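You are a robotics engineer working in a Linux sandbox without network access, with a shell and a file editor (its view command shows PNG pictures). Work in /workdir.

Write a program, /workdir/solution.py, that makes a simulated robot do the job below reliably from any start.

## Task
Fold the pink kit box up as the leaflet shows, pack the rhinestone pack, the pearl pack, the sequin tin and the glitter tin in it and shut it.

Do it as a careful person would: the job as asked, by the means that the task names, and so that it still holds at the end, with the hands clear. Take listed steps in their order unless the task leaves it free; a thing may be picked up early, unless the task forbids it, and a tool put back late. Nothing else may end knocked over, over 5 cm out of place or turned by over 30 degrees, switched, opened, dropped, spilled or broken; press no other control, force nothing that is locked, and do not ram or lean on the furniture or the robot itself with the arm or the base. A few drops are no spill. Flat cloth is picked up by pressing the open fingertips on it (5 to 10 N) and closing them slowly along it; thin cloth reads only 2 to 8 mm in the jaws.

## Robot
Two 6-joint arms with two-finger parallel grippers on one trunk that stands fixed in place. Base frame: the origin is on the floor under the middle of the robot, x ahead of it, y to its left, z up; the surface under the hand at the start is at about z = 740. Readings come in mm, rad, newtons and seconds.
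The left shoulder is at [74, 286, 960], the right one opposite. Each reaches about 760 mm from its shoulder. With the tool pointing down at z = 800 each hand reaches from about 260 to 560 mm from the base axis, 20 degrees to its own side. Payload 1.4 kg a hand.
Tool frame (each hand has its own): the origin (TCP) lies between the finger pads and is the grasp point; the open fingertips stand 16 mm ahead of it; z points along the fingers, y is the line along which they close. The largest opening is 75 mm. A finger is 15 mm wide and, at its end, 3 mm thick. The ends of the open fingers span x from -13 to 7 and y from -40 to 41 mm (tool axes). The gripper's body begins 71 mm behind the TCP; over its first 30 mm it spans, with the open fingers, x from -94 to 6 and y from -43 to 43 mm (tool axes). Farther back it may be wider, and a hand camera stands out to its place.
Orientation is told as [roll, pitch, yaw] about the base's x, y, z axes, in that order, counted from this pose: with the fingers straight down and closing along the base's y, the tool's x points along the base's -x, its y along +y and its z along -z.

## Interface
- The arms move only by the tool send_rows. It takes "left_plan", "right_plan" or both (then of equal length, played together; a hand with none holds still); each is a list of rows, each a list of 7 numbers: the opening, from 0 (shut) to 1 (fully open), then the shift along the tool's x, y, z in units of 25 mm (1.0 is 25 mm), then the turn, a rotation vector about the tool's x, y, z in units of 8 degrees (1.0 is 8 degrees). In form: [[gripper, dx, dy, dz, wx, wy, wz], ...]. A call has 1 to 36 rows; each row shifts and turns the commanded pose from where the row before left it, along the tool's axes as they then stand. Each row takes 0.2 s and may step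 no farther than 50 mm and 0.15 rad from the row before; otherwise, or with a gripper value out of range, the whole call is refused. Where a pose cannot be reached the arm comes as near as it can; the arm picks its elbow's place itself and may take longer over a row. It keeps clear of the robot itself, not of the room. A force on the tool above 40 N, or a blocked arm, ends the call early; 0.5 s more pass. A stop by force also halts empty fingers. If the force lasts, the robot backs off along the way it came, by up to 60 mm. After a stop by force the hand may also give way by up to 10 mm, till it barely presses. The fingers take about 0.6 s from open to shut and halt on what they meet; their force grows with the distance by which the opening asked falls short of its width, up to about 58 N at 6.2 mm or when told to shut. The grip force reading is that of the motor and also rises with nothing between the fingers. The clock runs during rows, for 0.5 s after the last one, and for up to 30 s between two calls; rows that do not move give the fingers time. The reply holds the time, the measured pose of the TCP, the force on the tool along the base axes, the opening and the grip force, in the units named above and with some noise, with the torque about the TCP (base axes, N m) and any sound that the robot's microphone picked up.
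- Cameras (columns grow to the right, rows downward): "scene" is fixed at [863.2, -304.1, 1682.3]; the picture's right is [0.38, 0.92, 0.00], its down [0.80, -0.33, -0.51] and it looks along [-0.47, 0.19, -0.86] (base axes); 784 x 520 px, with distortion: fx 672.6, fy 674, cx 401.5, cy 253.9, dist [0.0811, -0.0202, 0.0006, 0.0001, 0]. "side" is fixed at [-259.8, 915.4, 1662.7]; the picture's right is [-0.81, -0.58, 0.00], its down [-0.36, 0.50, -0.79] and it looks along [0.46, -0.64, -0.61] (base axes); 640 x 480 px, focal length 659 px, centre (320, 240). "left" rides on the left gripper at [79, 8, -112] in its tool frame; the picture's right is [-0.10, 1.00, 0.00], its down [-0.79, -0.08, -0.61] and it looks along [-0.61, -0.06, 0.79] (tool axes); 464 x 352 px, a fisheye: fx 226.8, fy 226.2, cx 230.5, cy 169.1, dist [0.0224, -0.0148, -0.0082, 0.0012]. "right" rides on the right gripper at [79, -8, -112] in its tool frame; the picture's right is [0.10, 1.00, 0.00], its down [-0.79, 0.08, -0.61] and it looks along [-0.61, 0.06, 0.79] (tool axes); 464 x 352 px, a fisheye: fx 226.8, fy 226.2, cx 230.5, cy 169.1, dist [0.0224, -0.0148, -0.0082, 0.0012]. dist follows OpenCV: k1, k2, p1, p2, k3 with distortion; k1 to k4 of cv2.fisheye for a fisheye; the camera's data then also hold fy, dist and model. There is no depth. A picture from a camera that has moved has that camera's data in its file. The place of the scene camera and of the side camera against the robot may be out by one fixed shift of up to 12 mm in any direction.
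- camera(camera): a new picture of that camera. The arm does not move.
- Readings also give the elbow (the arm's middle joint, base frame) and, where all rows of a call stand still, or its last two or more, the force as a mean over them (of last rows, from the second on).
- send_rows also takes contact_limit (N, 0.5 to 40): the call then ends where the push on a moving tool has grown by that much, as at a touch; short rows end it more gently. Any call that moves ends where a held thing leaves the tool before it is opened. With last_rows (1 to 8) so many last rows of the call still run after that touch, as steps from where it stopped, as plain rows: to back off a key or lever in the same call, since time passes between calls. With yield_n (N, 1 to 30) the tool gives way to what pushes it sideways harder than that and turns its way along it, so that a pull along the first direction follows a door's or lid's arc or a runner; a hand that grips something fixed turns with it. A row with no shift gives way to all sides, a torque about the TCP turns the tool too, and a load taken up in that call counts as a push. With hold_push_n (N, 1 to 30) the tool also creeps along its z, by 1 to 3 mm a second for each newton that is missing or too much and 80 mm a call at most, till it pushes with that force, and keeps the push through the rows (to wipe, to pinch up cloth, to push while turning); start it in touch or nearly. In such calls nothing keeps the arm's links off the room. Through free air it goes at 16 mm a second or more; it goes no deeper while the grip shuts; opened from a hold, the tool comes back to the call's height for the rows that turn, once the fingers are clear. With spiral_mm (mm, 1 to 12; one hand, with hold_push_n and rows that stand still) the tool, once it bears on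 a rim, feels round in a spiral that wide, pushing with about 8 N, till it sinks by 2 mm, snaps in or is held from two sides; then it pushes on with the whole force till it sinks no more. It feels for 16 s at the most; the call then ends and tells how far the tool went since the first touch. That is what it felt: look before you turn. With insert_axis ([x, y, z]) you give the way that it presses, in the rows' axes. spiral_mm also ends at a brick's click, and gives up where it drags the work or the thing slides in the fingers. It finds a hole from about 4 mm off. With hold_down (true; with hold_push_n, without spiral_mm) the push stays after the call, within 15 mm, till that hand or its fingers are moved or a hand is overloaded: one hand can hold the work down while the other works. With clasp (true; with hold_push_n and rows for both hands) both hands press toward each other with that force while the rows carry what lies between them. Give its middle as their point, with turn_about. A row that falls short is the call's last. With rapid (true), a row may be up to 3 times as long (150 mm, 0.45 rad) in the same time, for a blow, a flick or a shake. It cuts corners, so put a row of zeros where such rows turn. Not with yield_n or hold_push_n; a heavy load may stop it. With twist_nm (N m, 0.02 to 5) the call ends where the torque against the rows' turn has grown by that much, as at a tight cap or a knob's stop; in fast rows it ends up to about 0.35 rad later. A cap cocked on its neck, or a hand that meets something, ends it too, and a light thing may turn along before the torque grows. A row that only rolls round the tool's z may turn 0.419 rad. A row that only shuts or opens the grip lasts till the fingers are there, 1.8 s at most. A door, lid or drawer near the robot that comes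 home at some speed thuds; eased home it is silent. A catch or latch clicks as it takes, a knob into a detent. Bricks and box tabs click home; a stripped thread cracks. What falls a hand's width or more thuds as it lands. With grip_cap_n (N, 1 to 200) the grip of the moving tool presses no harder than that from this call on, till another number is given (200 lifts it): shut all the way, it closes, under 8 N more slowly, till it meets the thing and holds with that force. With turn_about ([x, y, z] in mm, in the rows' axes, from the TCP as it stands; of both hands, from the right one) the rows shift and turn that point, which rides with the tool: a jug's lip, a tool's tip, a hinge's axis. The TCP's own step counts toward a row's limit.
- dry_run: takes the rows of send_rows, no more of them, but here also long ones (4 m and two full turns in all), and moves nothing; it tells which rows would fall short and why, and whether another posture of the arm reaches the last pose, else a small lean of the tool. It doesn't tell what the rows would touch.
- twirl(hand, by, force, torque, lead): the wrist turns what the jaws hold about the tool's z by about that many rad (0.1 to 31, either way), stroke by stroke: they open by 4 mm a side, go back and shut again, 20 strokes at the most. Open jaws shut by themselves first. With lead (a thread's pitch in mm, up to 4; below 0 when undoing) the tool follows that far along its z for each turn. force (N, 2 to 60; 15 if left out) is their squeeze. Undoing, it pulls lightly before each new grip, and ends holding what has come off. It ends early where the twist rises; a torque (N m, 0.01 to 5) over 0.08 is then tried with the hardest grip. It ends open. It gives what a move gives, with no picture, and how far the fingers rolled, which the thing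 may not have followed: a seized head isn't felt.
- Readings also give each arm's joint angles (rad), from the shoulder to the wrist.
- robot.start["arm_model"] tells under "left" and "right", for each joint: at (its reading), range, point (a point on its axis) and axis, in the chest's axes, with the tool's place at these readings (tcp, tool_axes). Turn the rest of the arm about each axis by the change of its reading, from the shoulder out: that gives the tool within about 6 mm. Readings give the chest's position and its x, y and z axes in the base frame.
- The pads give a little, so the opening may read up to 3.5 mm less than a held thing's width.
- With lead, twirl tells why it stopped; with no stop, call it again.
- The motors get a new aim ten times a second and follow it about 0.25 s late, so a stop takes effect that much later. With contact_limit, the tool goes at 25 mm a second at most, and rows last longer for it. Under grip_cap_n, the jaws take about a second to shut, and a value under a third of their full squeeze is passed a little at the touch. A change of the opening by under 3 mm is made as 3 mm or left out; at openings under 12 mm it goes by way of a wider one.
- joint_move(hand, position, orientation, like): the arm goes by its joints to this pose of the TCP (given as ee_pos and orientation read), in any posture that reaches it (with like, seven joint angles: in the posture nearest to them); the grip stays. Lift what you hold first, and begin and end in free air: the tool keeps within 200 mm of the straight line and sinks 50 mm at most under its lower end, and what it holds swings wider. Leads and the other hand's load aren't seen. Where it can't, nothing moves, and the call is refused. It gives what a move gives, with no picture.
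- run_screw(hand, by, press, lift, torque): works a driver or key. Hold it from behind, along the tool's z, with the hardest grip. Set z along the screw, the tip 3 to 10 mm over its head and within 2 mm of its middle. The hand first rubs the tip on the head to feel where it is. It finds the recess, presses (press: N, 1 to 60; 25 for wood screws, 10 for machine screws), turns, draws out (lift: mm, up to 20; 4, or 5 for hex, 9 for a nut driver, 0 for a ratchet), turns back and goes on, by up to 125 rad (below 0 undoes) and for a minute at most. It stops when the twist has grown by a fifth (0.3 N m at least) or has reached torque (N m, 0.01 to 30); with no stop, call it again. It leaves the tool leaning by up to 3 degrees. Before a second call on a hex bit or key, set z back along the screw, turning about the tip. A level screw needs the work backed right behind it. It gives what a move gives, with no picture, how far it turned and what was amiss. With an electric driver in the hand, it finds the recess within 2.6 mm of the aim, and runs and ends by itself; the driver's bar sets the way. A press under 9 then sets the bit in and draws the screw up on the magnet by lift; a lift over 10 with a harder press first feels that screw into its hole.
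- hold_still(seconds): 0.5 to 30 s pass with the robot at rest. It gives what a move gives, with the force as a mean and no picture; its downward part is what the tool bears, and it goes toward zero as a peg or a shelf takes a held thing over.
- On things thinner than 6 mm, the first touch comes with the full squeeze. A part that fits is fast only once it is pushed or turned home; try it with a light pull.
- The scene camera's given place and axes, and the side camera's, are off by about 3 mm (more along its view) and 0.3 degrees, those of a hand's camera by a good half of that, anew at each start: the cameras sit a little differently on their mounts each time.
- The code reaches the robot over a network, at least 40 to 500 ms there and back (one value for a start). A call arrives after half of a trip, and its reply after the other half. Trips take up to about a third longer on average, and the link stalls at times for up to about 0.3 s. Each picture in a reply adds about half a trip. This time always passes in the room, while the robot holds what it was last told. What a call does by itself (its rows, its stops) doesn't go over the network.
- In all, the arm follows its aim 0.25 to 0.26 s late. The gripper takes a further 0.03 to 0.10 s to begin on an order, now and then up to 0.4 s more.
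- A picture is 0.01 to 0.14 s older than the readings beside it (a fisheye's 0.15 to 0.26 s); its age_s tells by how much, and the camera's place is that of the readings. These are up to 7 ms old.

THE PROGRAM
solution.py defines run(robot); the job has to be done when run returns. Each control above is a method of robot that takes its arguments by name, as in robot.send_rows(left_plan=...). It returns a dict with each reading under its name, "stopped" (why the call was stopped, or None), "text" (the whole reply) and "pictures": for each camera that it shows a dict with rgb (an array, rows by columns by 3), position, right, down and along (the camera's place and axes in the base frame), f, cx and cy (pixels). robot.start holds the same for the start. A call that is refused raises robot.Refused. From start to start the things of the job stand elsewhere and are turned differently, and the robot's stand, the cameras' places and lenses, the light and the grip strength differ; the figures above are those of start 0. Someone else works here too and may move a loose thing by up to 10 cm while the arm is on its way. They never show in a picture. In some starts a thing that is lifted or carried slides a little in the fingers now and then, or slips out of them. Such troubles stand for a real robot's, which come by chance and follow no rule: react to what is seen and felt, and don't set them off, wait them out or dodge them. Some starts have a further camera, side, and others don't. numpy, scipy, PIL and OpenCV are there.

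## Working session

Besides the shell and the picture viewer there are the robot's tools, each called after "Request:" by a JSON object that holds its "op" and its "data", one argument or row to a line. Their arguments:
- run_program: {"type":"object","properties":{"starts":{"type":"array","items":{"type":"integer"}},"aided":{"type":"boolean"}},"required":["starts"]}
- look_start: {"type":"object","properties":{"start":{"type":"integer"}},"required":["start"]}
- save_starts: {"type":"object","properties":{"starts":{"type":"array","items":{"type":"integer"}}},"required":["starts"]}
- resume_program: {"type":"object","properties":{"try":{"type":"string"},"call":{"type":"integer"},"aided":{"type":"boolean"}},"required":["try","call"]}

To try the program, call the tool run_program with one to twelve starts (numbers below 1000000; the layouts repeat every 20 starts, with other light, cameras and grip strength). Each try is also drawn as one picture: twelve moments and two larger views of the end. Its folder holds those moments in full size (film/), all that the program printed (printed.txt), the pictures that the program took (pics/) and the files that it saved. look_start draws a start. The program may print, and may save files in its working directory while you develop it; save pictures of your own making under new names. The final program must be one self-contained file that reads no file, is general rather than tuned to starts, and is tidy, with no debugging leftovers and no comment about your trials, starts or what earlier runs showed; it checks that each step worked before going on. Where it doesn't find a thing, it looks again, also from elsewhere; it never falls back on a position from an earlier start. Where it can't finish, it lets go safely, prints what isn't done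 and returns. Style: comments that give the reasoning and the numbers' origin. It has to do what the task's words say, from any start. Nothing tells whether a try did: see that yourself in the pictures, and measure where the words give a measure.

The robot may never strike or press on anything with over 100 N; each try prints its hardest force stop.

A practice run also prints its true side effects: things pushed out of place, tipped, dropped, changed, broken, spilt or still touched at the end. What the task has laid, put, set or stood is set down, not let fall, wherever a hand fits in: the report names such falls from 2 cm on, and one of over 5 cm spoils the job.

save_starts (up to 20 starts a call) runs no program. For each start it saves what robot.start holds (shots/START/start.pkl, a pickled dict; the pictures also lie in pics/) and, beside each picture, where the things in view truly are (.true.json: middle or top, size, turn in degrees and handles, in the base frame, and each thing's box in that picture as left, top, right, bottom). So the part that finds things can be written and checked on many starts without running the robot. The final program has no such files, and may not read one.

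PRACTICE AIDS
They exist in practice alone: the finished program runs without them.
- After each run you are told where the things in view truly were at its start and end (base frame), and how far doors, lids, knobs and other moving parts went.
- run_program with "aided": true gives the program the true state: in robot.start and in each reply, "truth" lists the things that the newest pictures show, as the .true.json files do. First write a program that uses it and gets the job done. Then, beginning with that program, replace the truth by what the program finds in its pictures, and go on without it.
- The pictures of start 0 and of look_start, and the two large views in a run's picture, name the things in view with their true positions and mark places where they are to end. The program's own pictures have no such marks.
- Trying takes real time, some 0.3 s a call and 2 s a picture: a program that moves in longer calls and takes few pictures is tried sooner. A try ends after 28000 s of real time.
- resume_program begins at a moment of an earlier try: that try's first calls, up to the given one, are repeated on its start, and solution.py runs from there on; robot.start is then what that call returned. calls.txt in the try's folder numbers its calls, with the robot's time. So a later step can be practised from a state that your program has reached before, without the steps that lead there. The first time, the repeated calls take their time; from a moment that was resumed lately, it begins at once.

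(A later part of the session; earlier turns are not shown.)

```bash
cd /workdir && cat src/00_head* src/01_geo* src/02_arm* src/03_cam*
```

```text
"""Folds the pink kit box, packs the two packs and the two tins in it and shuts it.

The program keeps a model of the box (its place and the angle of every crease) and fits it to the
pictures after every step. The flat blank also serves as the target on which the cameras and both
arms are calibrated. Folded card springs back, so flaps are bent well past their place and held
there; only the lid's flap is left springy, since its push on the front wall keeps the lid shut.
Lengths are in mm, forces in N, and angles in degrees unless they belong to joints.
"""
import collections
import contextlib
import functools
import itertools
import math

import cv2
import numpy as np
from scipy.optimize import least_squares
from scipy.spatial.transform import Rotation

# ---------------------------------------------------------------- geometry

X, Y, Z = np.eye(3)
DOWN = np.diag([-1.0, 1.0, -1.0])  # the tool's axes at orientation [0, 0, 0]


class Failed(Exception):
    """A step cannot be done, or did not work."""


class Stopped(Failed):
    """The robot ended a move early."""


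class Slipped(Stopped):
    """The robot ended a move because what was between the fingers has left them."""


def unit(v):
    v = np.asarray(v, float)
    return v / np.linalg.norm(v, axis=-1, keepdims=True)


def expm(w):
    return Rotation.from_rotvec(w).as_matrix()


def rotvec(R):
    return Rotation.from_matrix(R).as_rotvec()


def spin(axis, angle):
    """Rotation(s) about the x, y or z axis (0, 1, 2), in rad."""
    angle = np.asarray(angle, float)
    R = np.zeros(angle.shape + (3, 3))
    i, j = (axis + 1) % 3, (axis + 2) % 3
    R[..., axis, axis] = 1
    R[..., i, i] = R[..., j, j] = np.cos(angle)
    R[..., j, i] = np.sin(angle)
    R[..., i, j] = -R[..., j, i]
    return R


def rot(axis, degrees):
    return expm(np.multiply.outer(np.radians(degrees), unit(axis)))


def pose(R, p):
    R, p = np.asarray(R, float), np.asarray(p, float)
    T = np.zeros(np.broadcast_shapes(R.shape[:-2], p.shape[:-1]) + (4, 4))
    T[..., :3, :3], T[..., :3, 3], T[..., 3, 3] = R, p, 1
    return T


def shift(p):
    return pose(np.eye(3), p)


def twist(x):
    return pose(expm(x[3:]), x[:3])


def inv(T):
    R = np.swapaxes(T[..., :3, :3], -1, -2)
    return pose(R, -(R @ T[..., :3, 3:])[..., 0])


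def app(T, p):
    """Point(s) p moved by the pose(s) T."""
    p = np.asarray(p, float)
    if p.ndim == 1:
        return T[..., :3, :3] @ p + T[..., :3, 3]
    return p @ np.swapaxes(T[..., :3, :3], -1, -2) + T[..., None, :3, 3]


def square(M):
    """The rotation nearest to a matrix of rounded axes."""
    U, _, V = np.linalg.svd(M)
    return U @ V


def between(A, B, t):
    """Pose(s) at the fraction(s) t of the straight way from A to B."""
    turn = np.multiply.outer(t, rotvec(A[:3, :3].T @ B[:3, :3]))
    return pose(A[:3, :3] @ expm(turn), A[:3, 3] + np.multiply.outer(t, B[:3, 3] - A[:3, 3]))


def gap(A, B):
    """Distance (mm) and angle (rad) between two poses."""
    return np.linalg.norm(A[:3, 3] - B[:3, 3]), np.linalg.norm(rotvec(A[:3, :3].T @ B[:3, :3]))


def heading(v):
    return math.degrees(math.atan2(v[1], v[0]))


def wrap(degrees):
    return (degrees + 180) % 360 - 180


def polar(radius, degrees):
    return radius * np.array([math.cos(math.radians(degrees)), math.sin(math.radians(degrees))])


def grid(*axes):
    """All combinations of these values, one flat array for each axis."""
    return [g.ravel() for g in np.meshgrid(*axes, indexing="ij")]


def lean(x_heading, toward=0, by=0):
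    """Tool axes: x points to x_heading, then the fingers are leaned so that they point toward that heading."""
    x_heading, toward, by = np.radians(np.broadcast_arrays(x_heading, toward, by))
    return spin(2, toward) @ spin(1, -by) @ spin(2, x_heading - toward + math.pi) @ DOWN


def hinged(F, degrees):
    """The motion that folds about the crease F by this angle."""
    return F @ pose(spin(1, -math.radians(degrees)), np.zeros(3)) @ inv(F)


def rolled(T, v, degrees):
    """The motion that tips a box about the line across it at this v, on the underside of its card."""
    line = T @ shift([0, v, -1.5])
    return line @ pose(rot(X, degrees), np.zeros(3)) @ inv(line)


def short(value, wanted):
    return np.maximum(wanted - value, 0)


def apart(middles, radii, other_middles, other_radii):
    """The least distance between two sets of balls."""
    squares = ((middles ** 2).sum(-1)[..., :, None] + (other_middles ** 2).sum(-1)[..., None, :]
               - 2 * middles @ np.swapaxes(other_middles, -1, -2))
    return (np.sqrt(np.maximum(squares, 0)) - radii[:, None] - other_radii).min((-1, -2))


# ---------------------------------------------------------------- the arms

JOINTS = [0, 1, 3, 4, 5, 6]  # the third of the seven readings is a dummy
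AXES = (2, 1, 1, 1, 0, 2)  # yaw, three pitches, swing, roll
STIFFNESS = np.array([80, 80, 80, 10, 10, 10])  # N m per rad of the joints' servos
LAG = np.array([4, 15, 11, 10, 8, 7]) / 1000  # rad by which friction holds each joint back
TIP = np.array([-2.5, 0, 16])  # the middle of the fingertips' ends, in tool axes

# The readings come from the motors, so the true hand lies elsewhere. What explains that, with the
# spread expected of each part: joint zeros, joint scales, sag (rad per m of lever), backlash,
# the place of the arm's foot and that of the tool.
ERROR_SPREAD = np.r_[[0.03, 0.03, 0.03, 0.07, 0.05, 0.05], [0.008] * 6, [0.01, 0.02, 0.02, 0.08, 0.08, 0.08],
                     [0.0015] * 6, [25.0] * 3, [0.012] * 3, [1.5] * 3, [0.006] * 3]
ERROR_MEAN = np.r_[[0, 0.01, 0.01, 0.04, 0, 0], [0] * 12, [-0.0027, -0.001, -0.001, -0.0015, -0.0005, -0.0005],
                   [20, 0, 0], [0] * 9]

# Balls that cover an arm: link (upper arm, forearm, two wrist links), place on the link, radius.
ARM_BALLS = np.array([
    [1, 130, 0, 0, 35], [1, 200, 0, 0, 35], [1, 264, 0, 0, 45], [2, 40, 0, 40, 40], [2, 90, 0, 38, 32],
    [2, 140, 0, 22, 35], [2, 195, 0, 12, 32], [2, 255, 0, -2, 49], [3, 39, 0, -26, 28], [3, 70, 0, -79, 34],
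    [3, 19, 0, -79, 31], [4, 0, 0, 0, 33], [4, 0, 0, -32, 32]], float)
# Balls that cover the hand, in tool axes: place, radius, and how the ball moves with the jaws.
HAND_BALLS = np.array(
    [[-42, 0, -108, 32, 0], [84, 0, -116, 14, 0], [55, 0, -122, 8, 0], [25, 0, -128, 8, 0]]
    + [[x, s * y, z, r, s * jaw] for s in (1, -1) for x, y, z, r, jaw in [
        (-78, 27, -86, 17, 0), (-44, 27, -86, 17, 0), (-10, 27, -86, 17, 0),
        (-6, 14, -58, 14, 1), (-32, 13, -58, 14, 1), (-58, 11, -60, 13, 1), (-84, 9, -62, 11, 1),
        (-4, 9, -34, 10, 1), (-22, 8, -32, 10, 1), (-40, 7, -40, 9, 1),
        (0, 5, -14, 6, 1), (-12, 5, -14, 6, 1), (-24, 5, -17, 6, 1), (1, 3, 0, 4, 1), (-13, 3, -1, 4, 1)]], float)


class Arm:
    """One arm: its kinematics, its errors as far as they are known, and what it was last told."""

    def __init__(self, start, hand):
        self.hand, self.side = hand, 1 if hand == "left" else -1
        self.take_model(start["arm_model"][hand], pose(square(np.array(start["chest axes"]).T), start["chest position"]))
        self.set_errors(np.zeros(len(ERROR_MEAN)))
        self.grip = 75.0
        self.touch = TIP  # where on the tool it pushes
        self.way = np.zeros(6)  # the way each joint last turned
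        self.shots = []
        self.read(start)
        self.rebase()
        self.mount = inv(self.command) @ Cam(start["pictures"][hand]).T

    def take_model(self, model, chest):
        """Brings the given joints into the form: yaw, three pitches in one plane, swing, roll."""
        points = app(chest, np.array(model["point"])[JOINTS])
        axes = unit(np.array(model["axis"])[JOINTS] @ chest[:3, :3].T)
        tool = chest @ pose(square(np.array(model["tool_axes"]).T), model["tcp"])
        self.q0, self.limits = np.array(model["at"])[JOINTS], np.array(model["range"])[JOINTS]
        out = np.cross(axes[1], Z)
        out *= np.sign(out @ (points[3] - points[0]))
        self.foot = points[0] * [1, 1, 0]
        plane = pose(spin(2, math.atan2(out[1], out[0])), self.foot)
        p, a, tool = app(inv(plane), points), axes @ plane[:3, :3], inv(plane) @ tool
        forward = a[4] * np.sign(a[4] @ (p[4] - p[3]))
        wrist = p[4] + forward * (forward @ (p[5] - p[4]))  # where the last two axes cross
        pitch = [math.atan2(-v[2], v[0]) for v in (p[2] - p[1], p[3] - p[2], forward)]
        hand = spin(1, -pitch[2]) @ tool[:3, :3] @ DOWN
        self.t0 = np.array([math.atan2(out[1], out[0]), pitch[0], pitch[1] - pitch[0], pitch[2] - pitch[1],
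                            math.atan2(-hand[1, 2], hand[2, 2]), math.atan2(-hand[0, 1], hand[0, 0])])
        self.sign = np.sign([a[0, 2], a[1, 1], a[2, 1], a[3, 1], a[4] @ forward, -a[5] @ tool[:3, 2]])
        self.steps = np.array([self.foot, p[1] * [1, 0, 1], X * np.linalg.norm(p[2] - p[1]), X * np.linalg.norm(p[3] - p[2]),
                               spin(1, -pitch[2]) @ (wrist - p[3]) * [1, 0, 1], np.zeros(3)])
        self.tool = np.eye(4)
        self.tool = inv(self.links(self.q0)[5]) @ plane @ tool

    def set_errors(self, e):
        self.errors = e
        self.backlash = e[18:24]
        self.foot_error = shift(self.foot + 900 * Z) @ twist(e[24:30]) @ shift(-self.foot - 900 * Z)
        self.tool_error = twist(e[30:36])

    def read(self, reply):
        self.motors = np.array(reply[self.hand + "_joint angles"])[JOINTS]
        self.width = reply[self.hand + "_width"]
        self.squeeze = reply[self.hand + "_grasp_force"]

    def rebase(self):
        """After a stop the robot takes the measured pose as its command."""
        self.sent = self.q, np.zeros(3), self.width if self.grip else 0.0
        self.command = self.nominal(self.motors)
        self.cancel()

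    def cancel(self):
        """Forgets the rows that were queued but not sent."""
        self.queue = []
        self.q_goal, self.push, self.grip = self.sent

    @property
    def q(self):
        return self.motors + self.backlash * self.way

    @property
    def pose(self):
        return self.fk(self.q)

    @property
    def goal(self):
        return self.fk(self.q_goal)

    def links(self, q):
        t = self.t0 + self.sign * (np.asarray(q) - self.q0)
        frames, T = [], np.eye(4)
        for i, axis in enumerate(AXES):
            T = T @ pose(spin(axis, t[..., i]), self.steps[i])
            frames.append(T)
        return frames

    def nominal(self, q):
        """The tool's pose as the robot reckons it."""
        return self.links(q)[5] @ self.tool

    def levers(self, q):
        """Lever (m) of the hand's weight about each joint."""
        frames = self.links(q)
        weight = app(frames[5] @ self.tool, [-35, 0, -110])
        return self.sign * np.stack([(np.cross(weight - T[..., :3, 3], -Z) * T[..., :3, axis]).sum(-1)
                                     for T, axis in zip(frames, AXES)], -1) / 1000

    def bend(self, q):
        e = self.errors
        return e[:6] + e[6:12] * (q - self.q0) + e[12:18] * self.levers(q)

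    def true_links(self, q):
        return [self.foot_error @ T for T in self.links(q + self.bend(q))]

    def fk(self, q):
        """The tool's true pose."""
        return self.true_links(q)[5] @ self.tool @ self.tool_error

    def ik(self, G):
        """Joint angles for true pose(s), and how far (rad) they stay from the joints' ends."""
        F = inv(self.foot_error) @ G @ inv(self.tool @ self.tool_error)
        w = F[..., :3, 3] - self.foot
        yaw = np.arctan2(w[..., 1], w[..., 0])
        R = spin(2, -yaw) @ F[..., :3, :3]
        pitch = np.arctan2(R[..., 0, 2], R[..., 2, 2])
        swing = np.arcsin(np.clip(-R[..., 1, 2], -1, 1))
        roll = np.arctan2(R[..., 1, 0], R[..., 1, 1])
        offset = spin(1, pitch) @ self.steps[4] + self.steps[1]
        out, down = np.hypot(w[..., 0], w[..., 1]) - offset[..., 0], offset[..., 2] - w[..., 2]
        l1, l2 = self.steps[2, 0], self.steps[3, 0]
        stretch = (out ** 2 + down ** 2 - l1 ** 2 - l2 ** 2) / (2 * l1 * l2)
        elbow = np.arccos(np.clip(stretch, -1, 1))
        shoulder = np.arctan2(down, out) - np.arctan2(l2 * np.sin(elbow), l1 + l2 * np.cos(elbow))
        t = np.stack([yaw, shoulder, elbow, pitch - shoulder - elbow, swing, roll], -1)
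        true = self.q0 + self.sign * (t - self.t0)
        q = true - self.bend(true - self.bend(true))
        spare = np.minimum(q - self.limits[:, 0], self.limits[:, 1] - q).min(-1)
        # A straight elbow counts as an end, and so does a wrist that is truly bent back by 79 degrees: it may jam there.
        return q, np.min([spare, 3 * (0.97 - stretch), 2.6 * (1.38 - true[..., 3])], 0)

    def balls(self, q, width, nominal=False):
        """Middles and radii of the balls that cover arm and hand."""
        frames = self.links(q) if nominal else self.true_links(q)
        arm = [app(frames[int(b[0])], b[1:4])[..., None, :] for b in ARM_BALLS]
        hand = HAND_BALLS[:, :3] + np.outer(HAND_BALLS[:, 4] * width / 2, Y)
        return np.concatenate(arm + [app(frames[5] @ self.tool, hand)], -2), np.r_[ARM_BALLS[:, 4], HAND_BALLS[:, 3]]

    def line(self, A, B, step):
        """Joint angles, one set a row, along the straight line between two poses."""
        distance, angle = gap(A, B)
        n = max(1, math.ceil(distance / step - 0.05), math.ceil(angle / min(0.1, step / 100)))
        q, spare = self.ik(between(A, B, np.arange(1, n + 1) / n))
        if spare.min() < min(0.035, self.ik(A)[1] - 0.01):
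            raise Failed(f"the {self.hand} arm does not reach {B[:3, 3].round()}")
        return list(q)

    def swing(self, q0, q1, step=40):
        """Joint angles, one set a row, straight in the joints."""
        distance, angle = gap(self.fk(q0), self.fk(q1))
        n = max(1, math.ceil(1.2 * distance / step), math.ceil(angle / 0.09), math.ceil(np.abs(q1 - q0).max() / 0.1))
        return list(np.linspace(q0, q1, n + 1)[1:])

    def add(self, path, push=None, grip=None):
        """Queues these joint angles. The push (N) and the opening (mm) change evenly on the way."""
        start = np.r_[self.push, self.grip]
        self.push = self.push if push is None else np.asarray(push, float)
        self.grip = self.grip if grip is None else grip
        for q, rest in zip(path, np.linspace(start, np.r_[self.push, self.grip], len(path) + 1)[1:]):
            self.queue.append((q, rest[:3], rest[3]))
        self.q_goal = self.queue[-1][0]
        return self

    def to(self, G=None, step=30, push=None, grip=None, rows=1):
        """Queues a straight move, in rows that change the push by 3 N at most."""
        A = self.goal
        G = A if G is None else G
        rows = max(rows, 0 if push is None else math.ceil(np.linalg.norm(push - self.push) / 3))
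        path = self.line(A, G, step)
        if len(path) < rows:
            path = list(self.ik(between(A, G, np.arange(1, rows + 1) / rows))[0])
        return self.add(path, push, grip)

    def give(self, q, push):
        """How far the soft joints are bent by pushing with this force at the fingertip."""
        frames = self.true_links(q)
        tip = app(frames[5] @ self.tool, self.touch)
        torques = [(np.cross(tip - T[..., :3, 3], push) * T[..., :3, axis]).sum(-1) for T, axis in zip(frames, AXES)]
        return self.sign * np.stack(torques, -1) / 1000 / STIFFNESS

    def lead(self, q, push):
        """How far the commanded pose has to run ahead of the hand to make this push."""
        return np.linalg.norm((self.nominal(q + self.give(q, push)) - self.nominal(q))[..., :3, 3], axis=-1)

    def lag(self):
        """By how much the fingertips have stayed behind their goal."""
        return app(self.pose, TIP) - app(self.goal, TIP)

    def rows(self, count):
        """The next rows of the queue. Each joint is told more by what friction, backlash and the push take."""
        rows, steps, self.queue = [], self.queue[:count], self.queue[count:]
        for q, push, grip in steps + steps[-1:] * (count - len(steps)):
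            self.way = np.clip(self.way + (q - self.sent[0]) / 0.002, -1, 1)
            self.sent = q, push, grip
            T = self.nominal(np.clip(q + (LAG - self.backlash) * self.way + self.give(q, push),
                                     self.limits[:, 0] + 0.02, self.limits[:, 1] - 0.02))
            distance, angle = gap(self.command, T)
            T = between(self.command, T, min(1, 49 / max(distance, 1e-6), 0.147 / max(angle, 1e-6)))
            step, self.command = inv(self.command) @ T, T
            rows.append([float(v) for v in np.r_[np.clip(grip / 75, 0, 1), step[:3, 3] / 25,
                                                 np.degrees(rotvec(step[:3, :3])) / 8]])
        return rows

    def calibrate(self):
        """Fits the errors to the shots: tool poses seen by the hand camera, each with its weight matrix."""
        motors, ways, seen, weights = (np.array(x) for x in zip(*self.shots))
        unseen, at_start = inv(seen), self.nominal(self.q0)[:3, 3]

        def misfit(x):
            self.set_errors(ERROR_MEAN + x * ERROR_SPREAD)
            T = self.fk(np.vstack([motors + self.backlash * ways, self.q0]))
            D = unseen @ T[:-1]
            e = weights @ np.concatenate([D[:, :3, 3], rotvec(D[:, :3, :3])], 1)[..., None]
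            # In the start posture the fingertips are only some millimetres from their reading.
            return np.r_[e.ravel(), (T[-1, :3, 3] - at_start) / 7, x]

        fit = least_squares(misfit, (self.errors - ERROR_MEAN) / ERROR_SPREAD, loss="soft_l1", f_scale=2.5)
        left_over = np.linalg.norm(misfit(fit.x)[:6 * len(seen)].reshape(-1, 6), axis=1)
        if len(seen) > 4 and left_over.max() > 15:  # that picture was misread
            del self.shots[left_over.argmax()]
            self.calibrate()


# ---------------------------------------------------------------- cameras

class Cam:
    """One picture with its lens. T is the camera's pose (right, down, along), at first as given."""

    def __init__(self, picture):
        self.rgb = picture["rgb"]
        self.f = np.array([picture["f"], picture.get("fy", picture["f"])])
        self.c = np.array([picture["cx"], picture["cy"]])
        self.fisheye = picture.get("model") == "fisheye"
        self.dist = np.array(picture.get("dist", np.zeros(5)), float)
        axes = np.column_stack([picture["right"], picture["down"], picture["along"]])
        self.T = pose(square(axes), picture["position"])

    def project(self, points, T=None):
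        p = app(inv(self.T if T is None else T), np.atleast_2d(points))
        k = self.dist
        if self.fisheye:
            r = np.hypot(p[..., 0], p[..., 1]) + 1e-9
            t = np.arctan2(r, p[..., 2])
            t2 = np.minimum(t * t, 2.0)
            scale = t * (1 + t2 * (k[0] + t2 * (k[1] + t2 * (k[2] + t2 * k[3])))) / r
            return p[..., :2] * scale[..., None] * self.f + self.c
        depth = np.maximum(p[..., 2], 1.0)
        x, y = p[..., 0] / depth, p[..., 1] / depth
        r2 = np.minimum(x * x + y * y, 1.5)
        scale = 1 + r2 * (k[0] + r2 * (k[1] + r2 * k[4]))
        return np.stack([x * scale + 2 * k[2] * x * y + k[3] * (r2 + 2 * x * x),
                         y * scale + k[2] * (r2 + 2 * y * y) + 2 * k[3] * x * y], -1) * self.f + self.c

    def rays(self, pixels):
        """Unit directions, in the camera's axes, of these pixels."""
        n, k = (np.atleast_2d(pixels) - self.c) / self.f, self.dist
        if self.fisheye:
            r = t = np.linalg.norm(n, axis=1) + 1e-9
            for _ in range(8):
                t2 = np.minimum(t * t, 2.0)
                t = r / (1 + t2 * (k[0] + t2 * (k[1] + t2 * (k[2] + t2 * k[3]))))
            return np.column_stack([n * (np.sin(t) / r)[:, None], np.cos(t)])
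        n = cv2.undistortPoints(n[:, None], np.eye(3), k)[:, 0]
        return unit(np.column_stack([n, np.ones(len(n))]))

    def on_plane(self, pixels, z):
        d = self.rays(pixels) @ self.T[:3, :3].T
        return self.T[:3, 3] + d * ((z - self.T[2, 3]) / d[:, 2])[:, None]
```

```bash
cd /workdir && cat src/04_box* src/05_see* src/06_find*
```

```text
# ---------------------------------------------------------------- the box

# The flat blank, in mm from the middle of its base and of the card's 3 mm: u across, v toward the lid.
# Each panel: the panel it hangs on, a point on the crease, the heading away from the crease, its outline.
def mirrored(half):
    return half + [(-u, v) for u, v in half[::-1]]


PANELS = {
    "base": (None, (0, 0), 0, mirrored([(81.5, -86.5), (81.5, 86.5)])),
    "front wall": ("base", (0, -86.5), -90, mirrored([(80.5, -139.5), (80.5, -86.5)])),
    "wall top": ("front wall", (0, -139.5), -90, mirrored([(79.7, -146.5), (79.7, -139.5)])),
    "inner wall": ("wall top", (0, -146.5), -90, mirrored(
        [(26, -197), (29, -200), (61, -200), (64, -197), (76, -197), (79.5, -146.5)])),
    "back wall": ("base", (0, 86.5), 90, mirrored([(80.5, 86.5), (80.5, 139.5)])),
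    "lid": ("back wall", (0, 139.5), 90, mirrored([(76.5, 139.5), (76.5, 303)])),
    "lid flap": ("lid", (0, 303), 90, mirrored([(73, 303), (59.3, 349.3)])),
}
for _name, _s in (("left", -1), ("right", 1)):
    for _part, (_parent, _at, _out, _shape) in {
        " side": ("base", (81.5, 0), 90 - 90 * _s, [(81.5, -83), (134.4, -83), (134.4, 84.5), (81.5, 84.5)]),
        " front ear": (_name + " side", (108, -83), -90, [(84.5, -142.7), (122.3, -142.7), (132.7, -122.7), (132.7, -83), (84.5, -83)]),
        " back ear": (_name + " side", (108, 84.5), 90, [(84.5, 84.5), (132.7, 84.5), (132.7, 124.7), (122.3, 144.3), (84.5, 144.3)]),
        " lid wing": ("lid", (75.5, 225), 90 - 90 * _s, [(75.5, 146), (87.7, 150), (96.3, 156.7), (110, 175), (121, 196.7),
                                                         (121, 281.3), (75.5, 298.6)]),
    }.items():
        PANELS[_name + _part] = (_parent, (_s * _at[0], _at[1]), _out, [(_s * u, v) for u, v in _shape][::_s])
CREASES = {name: pose(rot(Z, out), (*at, 0)) for name, (_, at, out, _) in PANELS.items()}


def carried(name):
    """This panel and all that hang on it."""
    return [name] + [n for child in PANELS if PANELS[child][0] == name for n in carried(child)]


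class Box:
    """The box as it is believed to be: the pose of its base and the angle of each crease."""

    def __init__(self, T, angles=None):
        self.T = T
        self.angles = dict.fromkeys(PANELS, 0.0) | (angles or {})

    def folded(self, angles):
        return Box(self.T, self.angles | angles)

    def frames(self):
        """For each panel, the pose that takes its place on the flat blank to its place in the room."""
        frames = {None: self.T}
        for name, (parent, *_) in PANELS.items():
            fold = pose(spin(1, -math.radians(self.angles[name])), np.zeros(3))
            frames[name] = frames[parent] @ CREASES[name] @ fold @ inv(CREASES[name])
        del frames[None]
        return frames

    def crease(self, name):
        """A frame on the crease: x toward the panel where it lies unfolded, z the way that it folds."""
        return self.frames()[PANELS[name][0]] @ CREASES[name]

    def outlines(self):
        """The corners of each panel."""
        return {name: app(T, np.pad(PANELS[name][3], ((0, 0), (0, 1)))) for name, T in self.frames().items()}

    def room(self, middles, radii, but=()):
        """How far these balls stay from the card."""
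        least = np.full(middles.shape[:-2], np.inf)
        for name, T in self.frames().items():
            if name not in but:
                p, outline = app(inv(T), middles), np.array(PANELS[name][3])
                beside = np.maximum(np.maximum(outline.min(0) - p[..., :2], p[..., :2] - outline.max(0)), 0)
                least = np.minimum(least, (np.sqrt((beside ** 2).sum(-1) + p[..., 2] ** 2) - radii - 1.5).min(-1))
        return least


# ---------------------------------------------------------------- seeing the box

NAMES = list(PANELS)
PLAN_CORNER = np.array([-150, -220])
PLAN = np.full((590, 300), -1, np.int16)  # which panel lies at each square millimetre of the blank
for _i, _name in enumerate(NAMES):
    cv2.fillPoly(PLAN, [np.int32((np.array(PANELS[_name][3]) - PLAN_CORNER) * 16)], _i, shift=4)


def panel_at(p):
    i = np.clip(np.rint(p[..., :2] - PLAN_CORNER), 0, [299, 589]).astype(int)
    return PLAN[i[..., 1], i[..., 0]]


def edge_points(step=6):
    """Points along the panels' outlines: panel, place, outward normal, and the crease they lie on (-1: a cut)."""
    found = []
    for i, (name, (parent, _, _, outline)) in enumerate(PANELS.items()):
        for a, b in zip(np.array(outline), np.roll(outline, -1, 0)):
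            length = np.linalg.norm(b - a)
            normal = unit([b[1] - a[1], a[0] - b[0], 0])
            for t in np.linspace(3, length - 3, max(1, round(length / step))) if length > 9 else []:
                p = np.r_[a + (b - a) * t / length, 0]
                j = int(panel_at(p + 1.6 * normal))
                crease = -1 if j < 0 or j == i else i if NAMES[j] == parent else j if PANELS[NAMES[j]][0] == name else -1
                found.append((i, p, normal, crease))
    return [np.array(x) for x in zip(*found)]


EDGE_PANEL, EDGE_AT, EDGE_NORMAL, EDGE_CREASE = edge_points()


def hue_saturation_value(rgb):
    return np.moveaxis(cv2.cvtColor(rgb.astype("f4") / 255, cv2.COLOR_RGB2HSV), -1, 0)


def is_board(rgb):
    hue, saturation, _ = hue_saturation_value(rgb)
    return (np.abs(hue - 180) < 26) & (saturation > 0.15)


def is_pink(rgb):
    r, g, b = np.moveaxis(rgb, -1, 0)
    return (r > 1.12 * g + 6) & (b > 0.72 * g) & (r > 50)


def is_card(rgb):
    """Pink in the shade, up to white where the picture is overexposed."""
    return is_pink(rgb) | (rgb[..., 0] > 200) & (rgb[..., 0] > rgb[..., 1] - 12)


class View(Cam):
    """A picture made ready for finding edges. The balls are the parts of the robot that may hide things."""

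    def __init__(self, picture, balls):
        super().__init__(picture)
        self.balls = balls
        self.given = self.T  # its pose before any fit
        self.doubt = (7.0, 0.006)  # about that pose: mm and rad
        self.smooth = cv2.GaussianBlur(self.rgb.astype("f4"), (0, 0), 0.7)

    def colours(self, pixels):
        p = np.ascontiguousarray(pixels, "f4")
        return cv2.remap(self.smooth, p.reshape(len(p), -1, 2), None, cv2.INTER_LINEAR).reshape(p.shape[:-1] + (3,))

    def sees(self, points, frames=(), own=None):
        """Which points are in the picture and hidden neither by the robot nor by other panels."""
        eye, p = self.T[:3, 3], self.project(points)
        reach = np.linalg.norm(points - eye, axis=1)
        rays = (points - eye) / reach[:, None]
        seen = (p > 6).all(1) & (p < np.array(self.rgb.shape[1::-1]) - 7).all(1) & (rays @ self.T[:3, 2] > 0.5)
        middles, radii = self.balls[0] - eye, self.balls[1]
        along = rays @ middles.T
        hit = ((middles ** 2).sum(1) - along ** 2 < (radii + 0.008 * along) ** 2) & (along > radii + 15) & (along < reach[:, None])
        seen &= ~hit.any(1)
        for i, T in enumerate(frames):
            start, way = app(inv(T), eye), rays @ T[:3, :3]
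            for face in (-1.5, 1.5):
                t = (face - start[2]) / np.where(np.abs(way[:, 2]) < 1e-6, 1e-6, way[:, 2])
                seen &= ~((t > 0) & (t < reach - 5) & (own != i) & (panel_at(start + way * t[:, None]) == i))
        return seen

    def edges(self, box, only=NAMES):
        """The box's edges as this picture should show them: the rim of each panel's near face."""
        frames = np.array(list(box.frames().values()))
        fold = np.array([box.angles[n] for n in NAMES])[EDGE_CREASE] * (EDGE_CREASE >= 0)
        k = np.flatnonzero(((EDGE_CREASE < 0) | (fold > 25)) & np.isin(EDGE_PANEL, [NAMES.index(n) for n in only]))
        T, normal = frames[EDGE_PANEL[k]], EDGE_NORMAL[k]
        eye = unit(app(inv(T), self.T[:3, 3]) - EDGE_AT[k])
        up = np.sign(eye[:, 2])
        # Inside a fold the two faces meet short of the crease.
        at = EDGE_AT[k] + np.outer(1.5 * up, Z) - normal * (1.5 * np.tan(np.radians(np.minimum(fold[k], 120)) / 2) * (up > 0))[:, None]
        cut = (EDGE_CREASE[k] < 0) & ((eye * normal).sum(1) > 0)  # the card's thickness shows
        offsets = np.stack([0 * normal, np.cross(Z, normal), normal, np.outer(-3 * up * cut, Z)], 1)
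        points = app(T, at[:, None] + offsets)
        keep = self.sees(points[:, 0], frames, EDGE_PANEL[k]) & (np.abs(eye[:, 2]) > 0.1)
        p = self.project(points[keep].reshape(-1, 3)).reshape(-1, 4, 2)
        across = unit((p[:, 1] - p[:, 0])[:, ::-1] * [1, -1] + 1e-9)
        across *= np.sign(((p[:, 2] - p[:, 0]) * across).sum(1))[:, None]
        return dict(panel=EDGE_PANEL[k][keep], at=at[keep], point=points[keep, 0], pixel=p[:, 0], across=across,
                    band=((p[:, 3] - p[:, 0]) * across).sum(1), crease=EDGE_CREASE[k][keep] >= 0)

    def contrast(self, edges, steps):
        """How well each edge fits when shifted across itself by these steps (pixels): 0 to 1."""
        along = edges["across"][:, None, ::-1] * [1, -1]

        def colour(offset):
            p = edges["pixel"][:, None] + (steps + offset)[..., None] * edges["across"][:, None]
            return (self.colours(p - 1.5 * along) + self.colours(p) + self.colours(p + 1.5 * along)) / 3

        def change(offset):
            return np.linalg.norm(np.log((colour(offset - 0.9) + 15) / (colour(offset + 0.9) + 15)), axis=-1)

        zero = np.zeros((len(along), 1))
        strength = np.maximum((change(zero) + change(edges["band"][:, None])) / 2 - 0.02, 0)
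        return strength / (strength + 0.2) * is_card(colour(zero - 2.0))

    def pinkness(self):
        return 1.0 * is_pink(self.smooth) - is_board(self.smooth)

    def cover(self, box):
        """How much more card than board, in square millimetres, the picture shows within the box's outline."""
        shape = np.zeros(self.rgb.shape[:2], "u1")
        for corners in box.outlines().values():
            rim = np.linspace(corners, np.roll(corners, -1, 0), 4, endpoint=False, axis=1).reshape(-1, 3)  # the lens bends lines
            cv2.fillPoly(shape, [np.int32(self.project(rim) * 16)], 1, shift=4)
        return self.pinkness[shape > 0].sum() * (gap(self.T, box.T)[0] / self.f[0]) ** 2

    def support(self, box, only):
        """The contrast along the box's edges, less what any line would get. The cover rules out gross errors."""
        edges = self.edges(box, only)
        lines = (self.contrast(edges, np.array([-0.8, 0, 0.8])).max(1) - 0.15).sum() if len(edges["at"]) else 0.0
        return lines + self.cover(box) / 200


def fit_box(box, views, free, doubt, ranges, only=NAMES):
    """Fits the box's place, the free creases and the views' poses to the edges of these panels.

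    The edges are sought within the ranges (pixels), one after the other. Returns the box and the share
    of its edges that were found."""
    spread = np.r_[doubt, doubt, doubt / 150, [4.0] * len(free), np.repeat([view.doubt for view in views], 3)]
    n = 3 + len(free)

    def unpack(x):
        x = x * spread
        angles = {name: box.angles[name] + d for name, d in zip(free, x[3:n])}
        return (Box(box.T @ pose(spin(2, x[2]), [x[0], x[1], 0]), box.angles | angles),
                [view.given @ twist(d) for view, d in zip(views, x[n:].reshape(-1, 6))])

    def misfit(x):
        moved, eyes = unpack(x)
        frames = np.array(list(moved.frames().values()))
        pixels = [view.project(app(frames[e["panel"]], e["at"][:, None])[:, 0], eye) for view, eye, e in zip(views, eyes, found)]
        return np.concatenate([((p - e["pixel"]) * e["across"]).sum(1) for p, e in zip(pixels, found)])

    x = np.zeros(len(spread))
    for reach in ranges:
        moved, eyes = unpack(x)
        found, weights = [], []
        for view, eye in zip(views, eyes):
            view.T = eye
            # The fixed cameras stand far off, so the same shift is fewer pixels in them.
            e, steps = view.edges(moved, only), np.arange(-reach - 0.5, reach + 0.6, 0.5) * (1 if view.fisheye else 0.7)
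            if len(e["at"]):
                c = view.contrast(e, steps)
                i, k = np.argmax((c * (1 - 0.4 * (steps / steps[-1]) ** 2))[:, 1:-1], 1) + 1, np.arange(len(c))
                before, best, after = c[k, i - 1], c[k, i], c[k, i + 1]
                fine = np.clip(0.5 * (before - after) / np.minimum(before - 2 * best + after, -1e-4), -1, 1)
                e["pixel"] = e["pixel"] + (steps[i] + fine * (steps[1] - steps[0]))[:, None] * e["across"]
                weights.append(np.clip((best - 0.1) / 0.3, 0, 1) * np.where(e["crease"], 0.3, 1))
            found.append(e)
        if sum(w.sum() for w in weights) < 15:
            return box, 0.0
        weights, r = np.concatenate(weights), misfit(x)
        J = np.column_stack([(misfit(x + d) - r) / 0.01 for d in 0.01 * np.eye(len(x))])
        dx = np.zeros(len(x))
        for scale in np.geomspace(reach, max(0.7, reach / 4), 6):
            # Neighbouring points err alike, so each counts as if it were good to only 2.5 px.
            w = weights / (1 + ((r + J @ dx) / scale) ** 2) ** 2 / 2.5 ** 2
            dx = -np.linalg.solve(J.T @ (w[:, None] * J) + np.eye(len(x)), J.T @ (w * r) + x)
        x = x + dx
    moved, eyes = unpack(x)
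    for view, eye in zip(views, eyes):
        view.T = eye
    cuts = ~np.concatenate([e["crease"] for e in found])
    return moved, ((np.abs(misfit(x)) < 1.3) & (weights > 0.3))[cuts].sum() / max(cuts.sum(), 30)


def best_choice(box, views, choices):
    """The box folded in that one of these ways which the views support best."""
    panels = {n for name in choices[0] for n in carried(name)}
    return max((box.folded(choice) for choice in choices), key=lambda b: sum(view.support(b, panels) for view in views))


def any_angle(name, least=0, most=124):
    return [{name: angle} for angle in np.arange(least, most + 1, 2.0)]


def pose_weight(view, box, mount):
    """The matrix that turns an error in the tool's pose into the rms shift of the edges, in fifths of a pixel."""
    e = view.edges(box)
    J = np.column_stack([((view.project(e["point"], view.T @ inv(mount) @ twist(d) @ mount) - e["pixel"]) * e["across"]).sum(1) / d.max()
                         for d in np.diag([0.1] * 3 + [0.001] * 3)])
    return np.linalg.cholesky(J.T @ J / len(J) + 1e-9 * np.eye(6)).T / 0.2


# ---------------------------------------------------------------- finding things

LEVEL = 750.5  # the middle of the card where it lies on the board: table 740, board 9, half of 3
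BOARD = np.array([170, 440])  # half the board's sides


def search(views, outlines, evidence, around, reach, yaws, cell=4):
    """The level pose near a point at which these outlines best cover the evidence, with none round them."""
    rim = 6  # cells
    k = math.ceil((max(np.linalg.norm(p, axis=1).max() for p in outlines) * 1.2) / cell) + rim
    m = math.ceil(reach / cell)
    y, x = grid(*[cell * np.arange(-k - m, k + m + 1)] * 2)
    around = np.r_[around[:2], LEVEL]
    points, side = around + np.column_stack([x, y, 0 * x]), 2 * (k + m) + 1
    maps = [(evidence(view.colours(view.project(points).reshape(side, side, 2)))
             * view.sees(points).reshape(side, side)).astype("f4") for view in views]
    best = -np.inf, None
    for yaw in yaws:
        score = 0
        for view, found in zip(views, maps):
            eye, shape = view.T[:3, 3] - around, np.zeros((2 * k + 1,) * 2, "f4")
            for p in (outline @ rot(Z, yaw).T for outline in outlines):
                p = eye + (p - eye) * (eye[2] / np.maximum(eye[2] - p[:, 2:], 20))  # as it shows on the plane
                cv2.fillPoly(shape, [np.int32((p[:, :2] / cell + k) * 16)], 1.0, shift=4)
            ring = cv2.dilate(shape, np.ones((2 * rim + 1,) * 2)) - shape
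            score = score + cv2.matchTemplate(found, shape / shape.sum() - ring / ring.sum(), cv2.TM_CCORR)
        if score.max() > best[0]:
            j, i = np.unravel_index(score.argmax(), score.shape)
            best = score.max(), pose(rot(Z, yaw), around + cell * np.array([i - m, j - m, 0]))
    return best[1]


def search_box(views, box, reach, turn):
    """The box, folded as it is believed to be, moved to where the views show card of that shape."""
    outlines = list(Box(np.eye(4), box.angles).outlines().values())
    yaws = heading(box.T[:3, 0]) + np.arange(-turn, turn + 1, 3)
    return Box(search(views, outlines, lambda rgb: is_card(rgb) - 1.0 * is_board(rgb), box.T[:3, 3], reach, yaws), box.angles)


def search_board(views, box):
    """The pose of the board under the blank, with its axes running like the blank's."""
    outline = np.array([[-1, -1, 0], [1, -1, 0], [1, 1, 0], [-1, 1, 0]]) * np.r_[BOARD, 0]
    T = box.T
    for reach, turns, cell in ((200, np.arange(-30, 31, 2), 6), (12, np.arange(-2, 2.1, 0.5), 2.5)):
        T = search(views, [outline], lambda rgb: 2.0 * is_board(rgb) + is_card(rgb) - 1, T[:3, 3], reach,
                   heading(T[:3, 0]) + turns, cell)
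    return T


def inside(board, points):
    """How far these points lie inside the board's edge."""
    return (BOARD - np.abs(app(inv(board), points)[..., :2])).min(-1)


class Thing:
    """A pack or a tin, 18 mm high. T is the pose of its middle where it was last seen."""

    WAYS = np.array([polar(1, angle) for angle in range(0, 360, 15)])

    def __init__(self, name, half, hues, least_saturation):
        self.name, self.half, self.hues, self.least_saturation = name, np.array(half), hues, least_saturation
        self.round = half[0] == half[1]
        rim = self.half * (self.WAYS if self.round else self.WAYS / np.abs(self.WAYS).max(1, keepdims=True))
        self.corners = np.array([[x, y, z] for x, y in rim for z in (-9, 9)])
        self.T = self.in_box = None  # in_box: its pose in the box's frame, once it is packed

    def place(self, box):
        return self.T if self.in_box is None else box.T @ self.in_box

    def room(self, box, middles, radii):
        """How far these balls stay from it."""
        p = np.abs(app(inv(self.place(box)), middles))
        beside = (np.hypot(p[..., 0], p[..., 1]) - self.half[0] if self.round
                  else np.linalg.norm(np.maximum(p[..., :2] - self.half, 0), axis=-1))
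        return (np.hypot(np.maximum(beside, 0), np.maximum(p[..., 2] - 9, 0)) - radii).min(-1)

    def patch(self, view, board):
        """The best patch of its colour and about its size, on or near the board: merit, outline and place."""
        hue, saturation, value = hue_saturation_value(view.smooth)
        teal = hue[is_board(view.smooth)]
        # Green and blue lie next to the board's teal, which shifts with the light.
        other = np.abs(hue - (np.median(teal) if len(teal) > 3000 else 180)) > 19
        mask = (hue > self.hues[0]) & (hue < self.hues[1]) & other & (saturation > self.least_saturation) & (value > 0.08)
        mask = cv2.morphologyEx(np.uint8(mask), cv2.MORPH_OPEN, np.ones((3, 3)))
        mask = cv2.morphologyEx(mask, cv2.MORPH_CLOSE, np.ones((5, 5)))  # across the print
        patches = []
        for contour in cv2.findContours(mask, cv2.RETR_EXTERNAL, cv2.CHAIN_APPROX_NONE)[0]:
            area, outline = cv2.contourArea(contour), contour[:, 0].astype(float)
            if area > 60:
                middle = view.on_plane(outline.mean(0), LEVEL + 7.5)[0]
                u, v, _ = app(inv(board), middle)
                share = area / cv2.contourArea(cv2.convexHull(view.project(middle + self.corners).astype("f4")))
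                # The table ends just short of the board on the robot's side, and the floor there is brown.
                if 0.3 < share < 1.5 and -185 < u < BOARD[0] + 120 and abs(v) < BOARD[1] + 200:
                    patches.append((area * min(share, 1 / share) * area / cv2.contourArea(cv2.convexHull(contour)), outline, middle))
        return max(patches, key=lambda patch: patch[0], default=None)

    def find(self, views, board, box):
        """Fits its pose to its outline in these views. Returns whether any of them shows it."""
        sights = [(view, *patch) for view in views if (patch := self.patch(view, board))]
        if not sights:
            return False
        middle = max(sights, key=lambda sight: sight[1])[3]
        sights = [(view, (outline @ self.WAYS.T).max(0)) for view, _, outline, at in sights if np.linalg.norm(at - middle) < 45]
        # It lies flat on the box's floor, the board or the table, or else it leans on the board's edge.
        in_box, depth = (np.abs(app(inv(box.T), middle)[:2]) < 80).all(), inside(board, middle)
        middle[2] = LEVEL + (10.5 if in_box else 7.5 if depth > 10 else -1.5 if depth < -45 else 4)
        spread = np.array([4, 0.15, 0.15]) if -45 <= depth <= 10 else np.array([0.5, 0.01, 0.01])

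        def placed(x):
            return pose(expm([x[4], x[5], 0]) @ spin(2, x[2]), middle + x[[0, 1, 3]])

        def misfit(x, shown):
            corners = app(placed(x), self.corners)
            reaches = [(view.project(corners) @ self.WAYS.T).max(0) - reach for view, reach in sights]
            return np.r_[np.concatenate(reaches) * shown / 2, x[3:] / spread]

        def solve(x, shown):
            return least_squares(misfit, x, args=(shown,), loss="soft_l1", f_scale=0.7, x_scale=np.r_[5, 5, 0.2, spread], max_nfev=25)

        yaws = [0] if self.round else np.radians([0, 45, 90, 135])
        x = min((solve([0, 0, yaw, 0, 0, 0], 1) for yaw in yaws), key=lambda fit: fit.cost).x
        corners, frames = app(placed(x), self.corners), list(box.frames().values())
        shown = [view.sees(corners, frames)[(view.project(corners) @ self.WAYS.T).argmax(0)] for view, _ in sights]
        self.T = placed(solve(x, 0.1 + 0.9 * np.concatenate(shown)).x)
        return True


def kit():
    return [Thing("rhinestone pack", (21, 30), (248, 322), 0.3),  # purple
            Thing("pearl pack", (21, 30), (85, 165), 0.25),  # green
            Thing("sequin tin", (22.5, 22.5), (200, 245), 0.42),  # blue
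            Thing("glitter tin", (22.5, 22.5), (24, 64), 0.5)]  # gold
```

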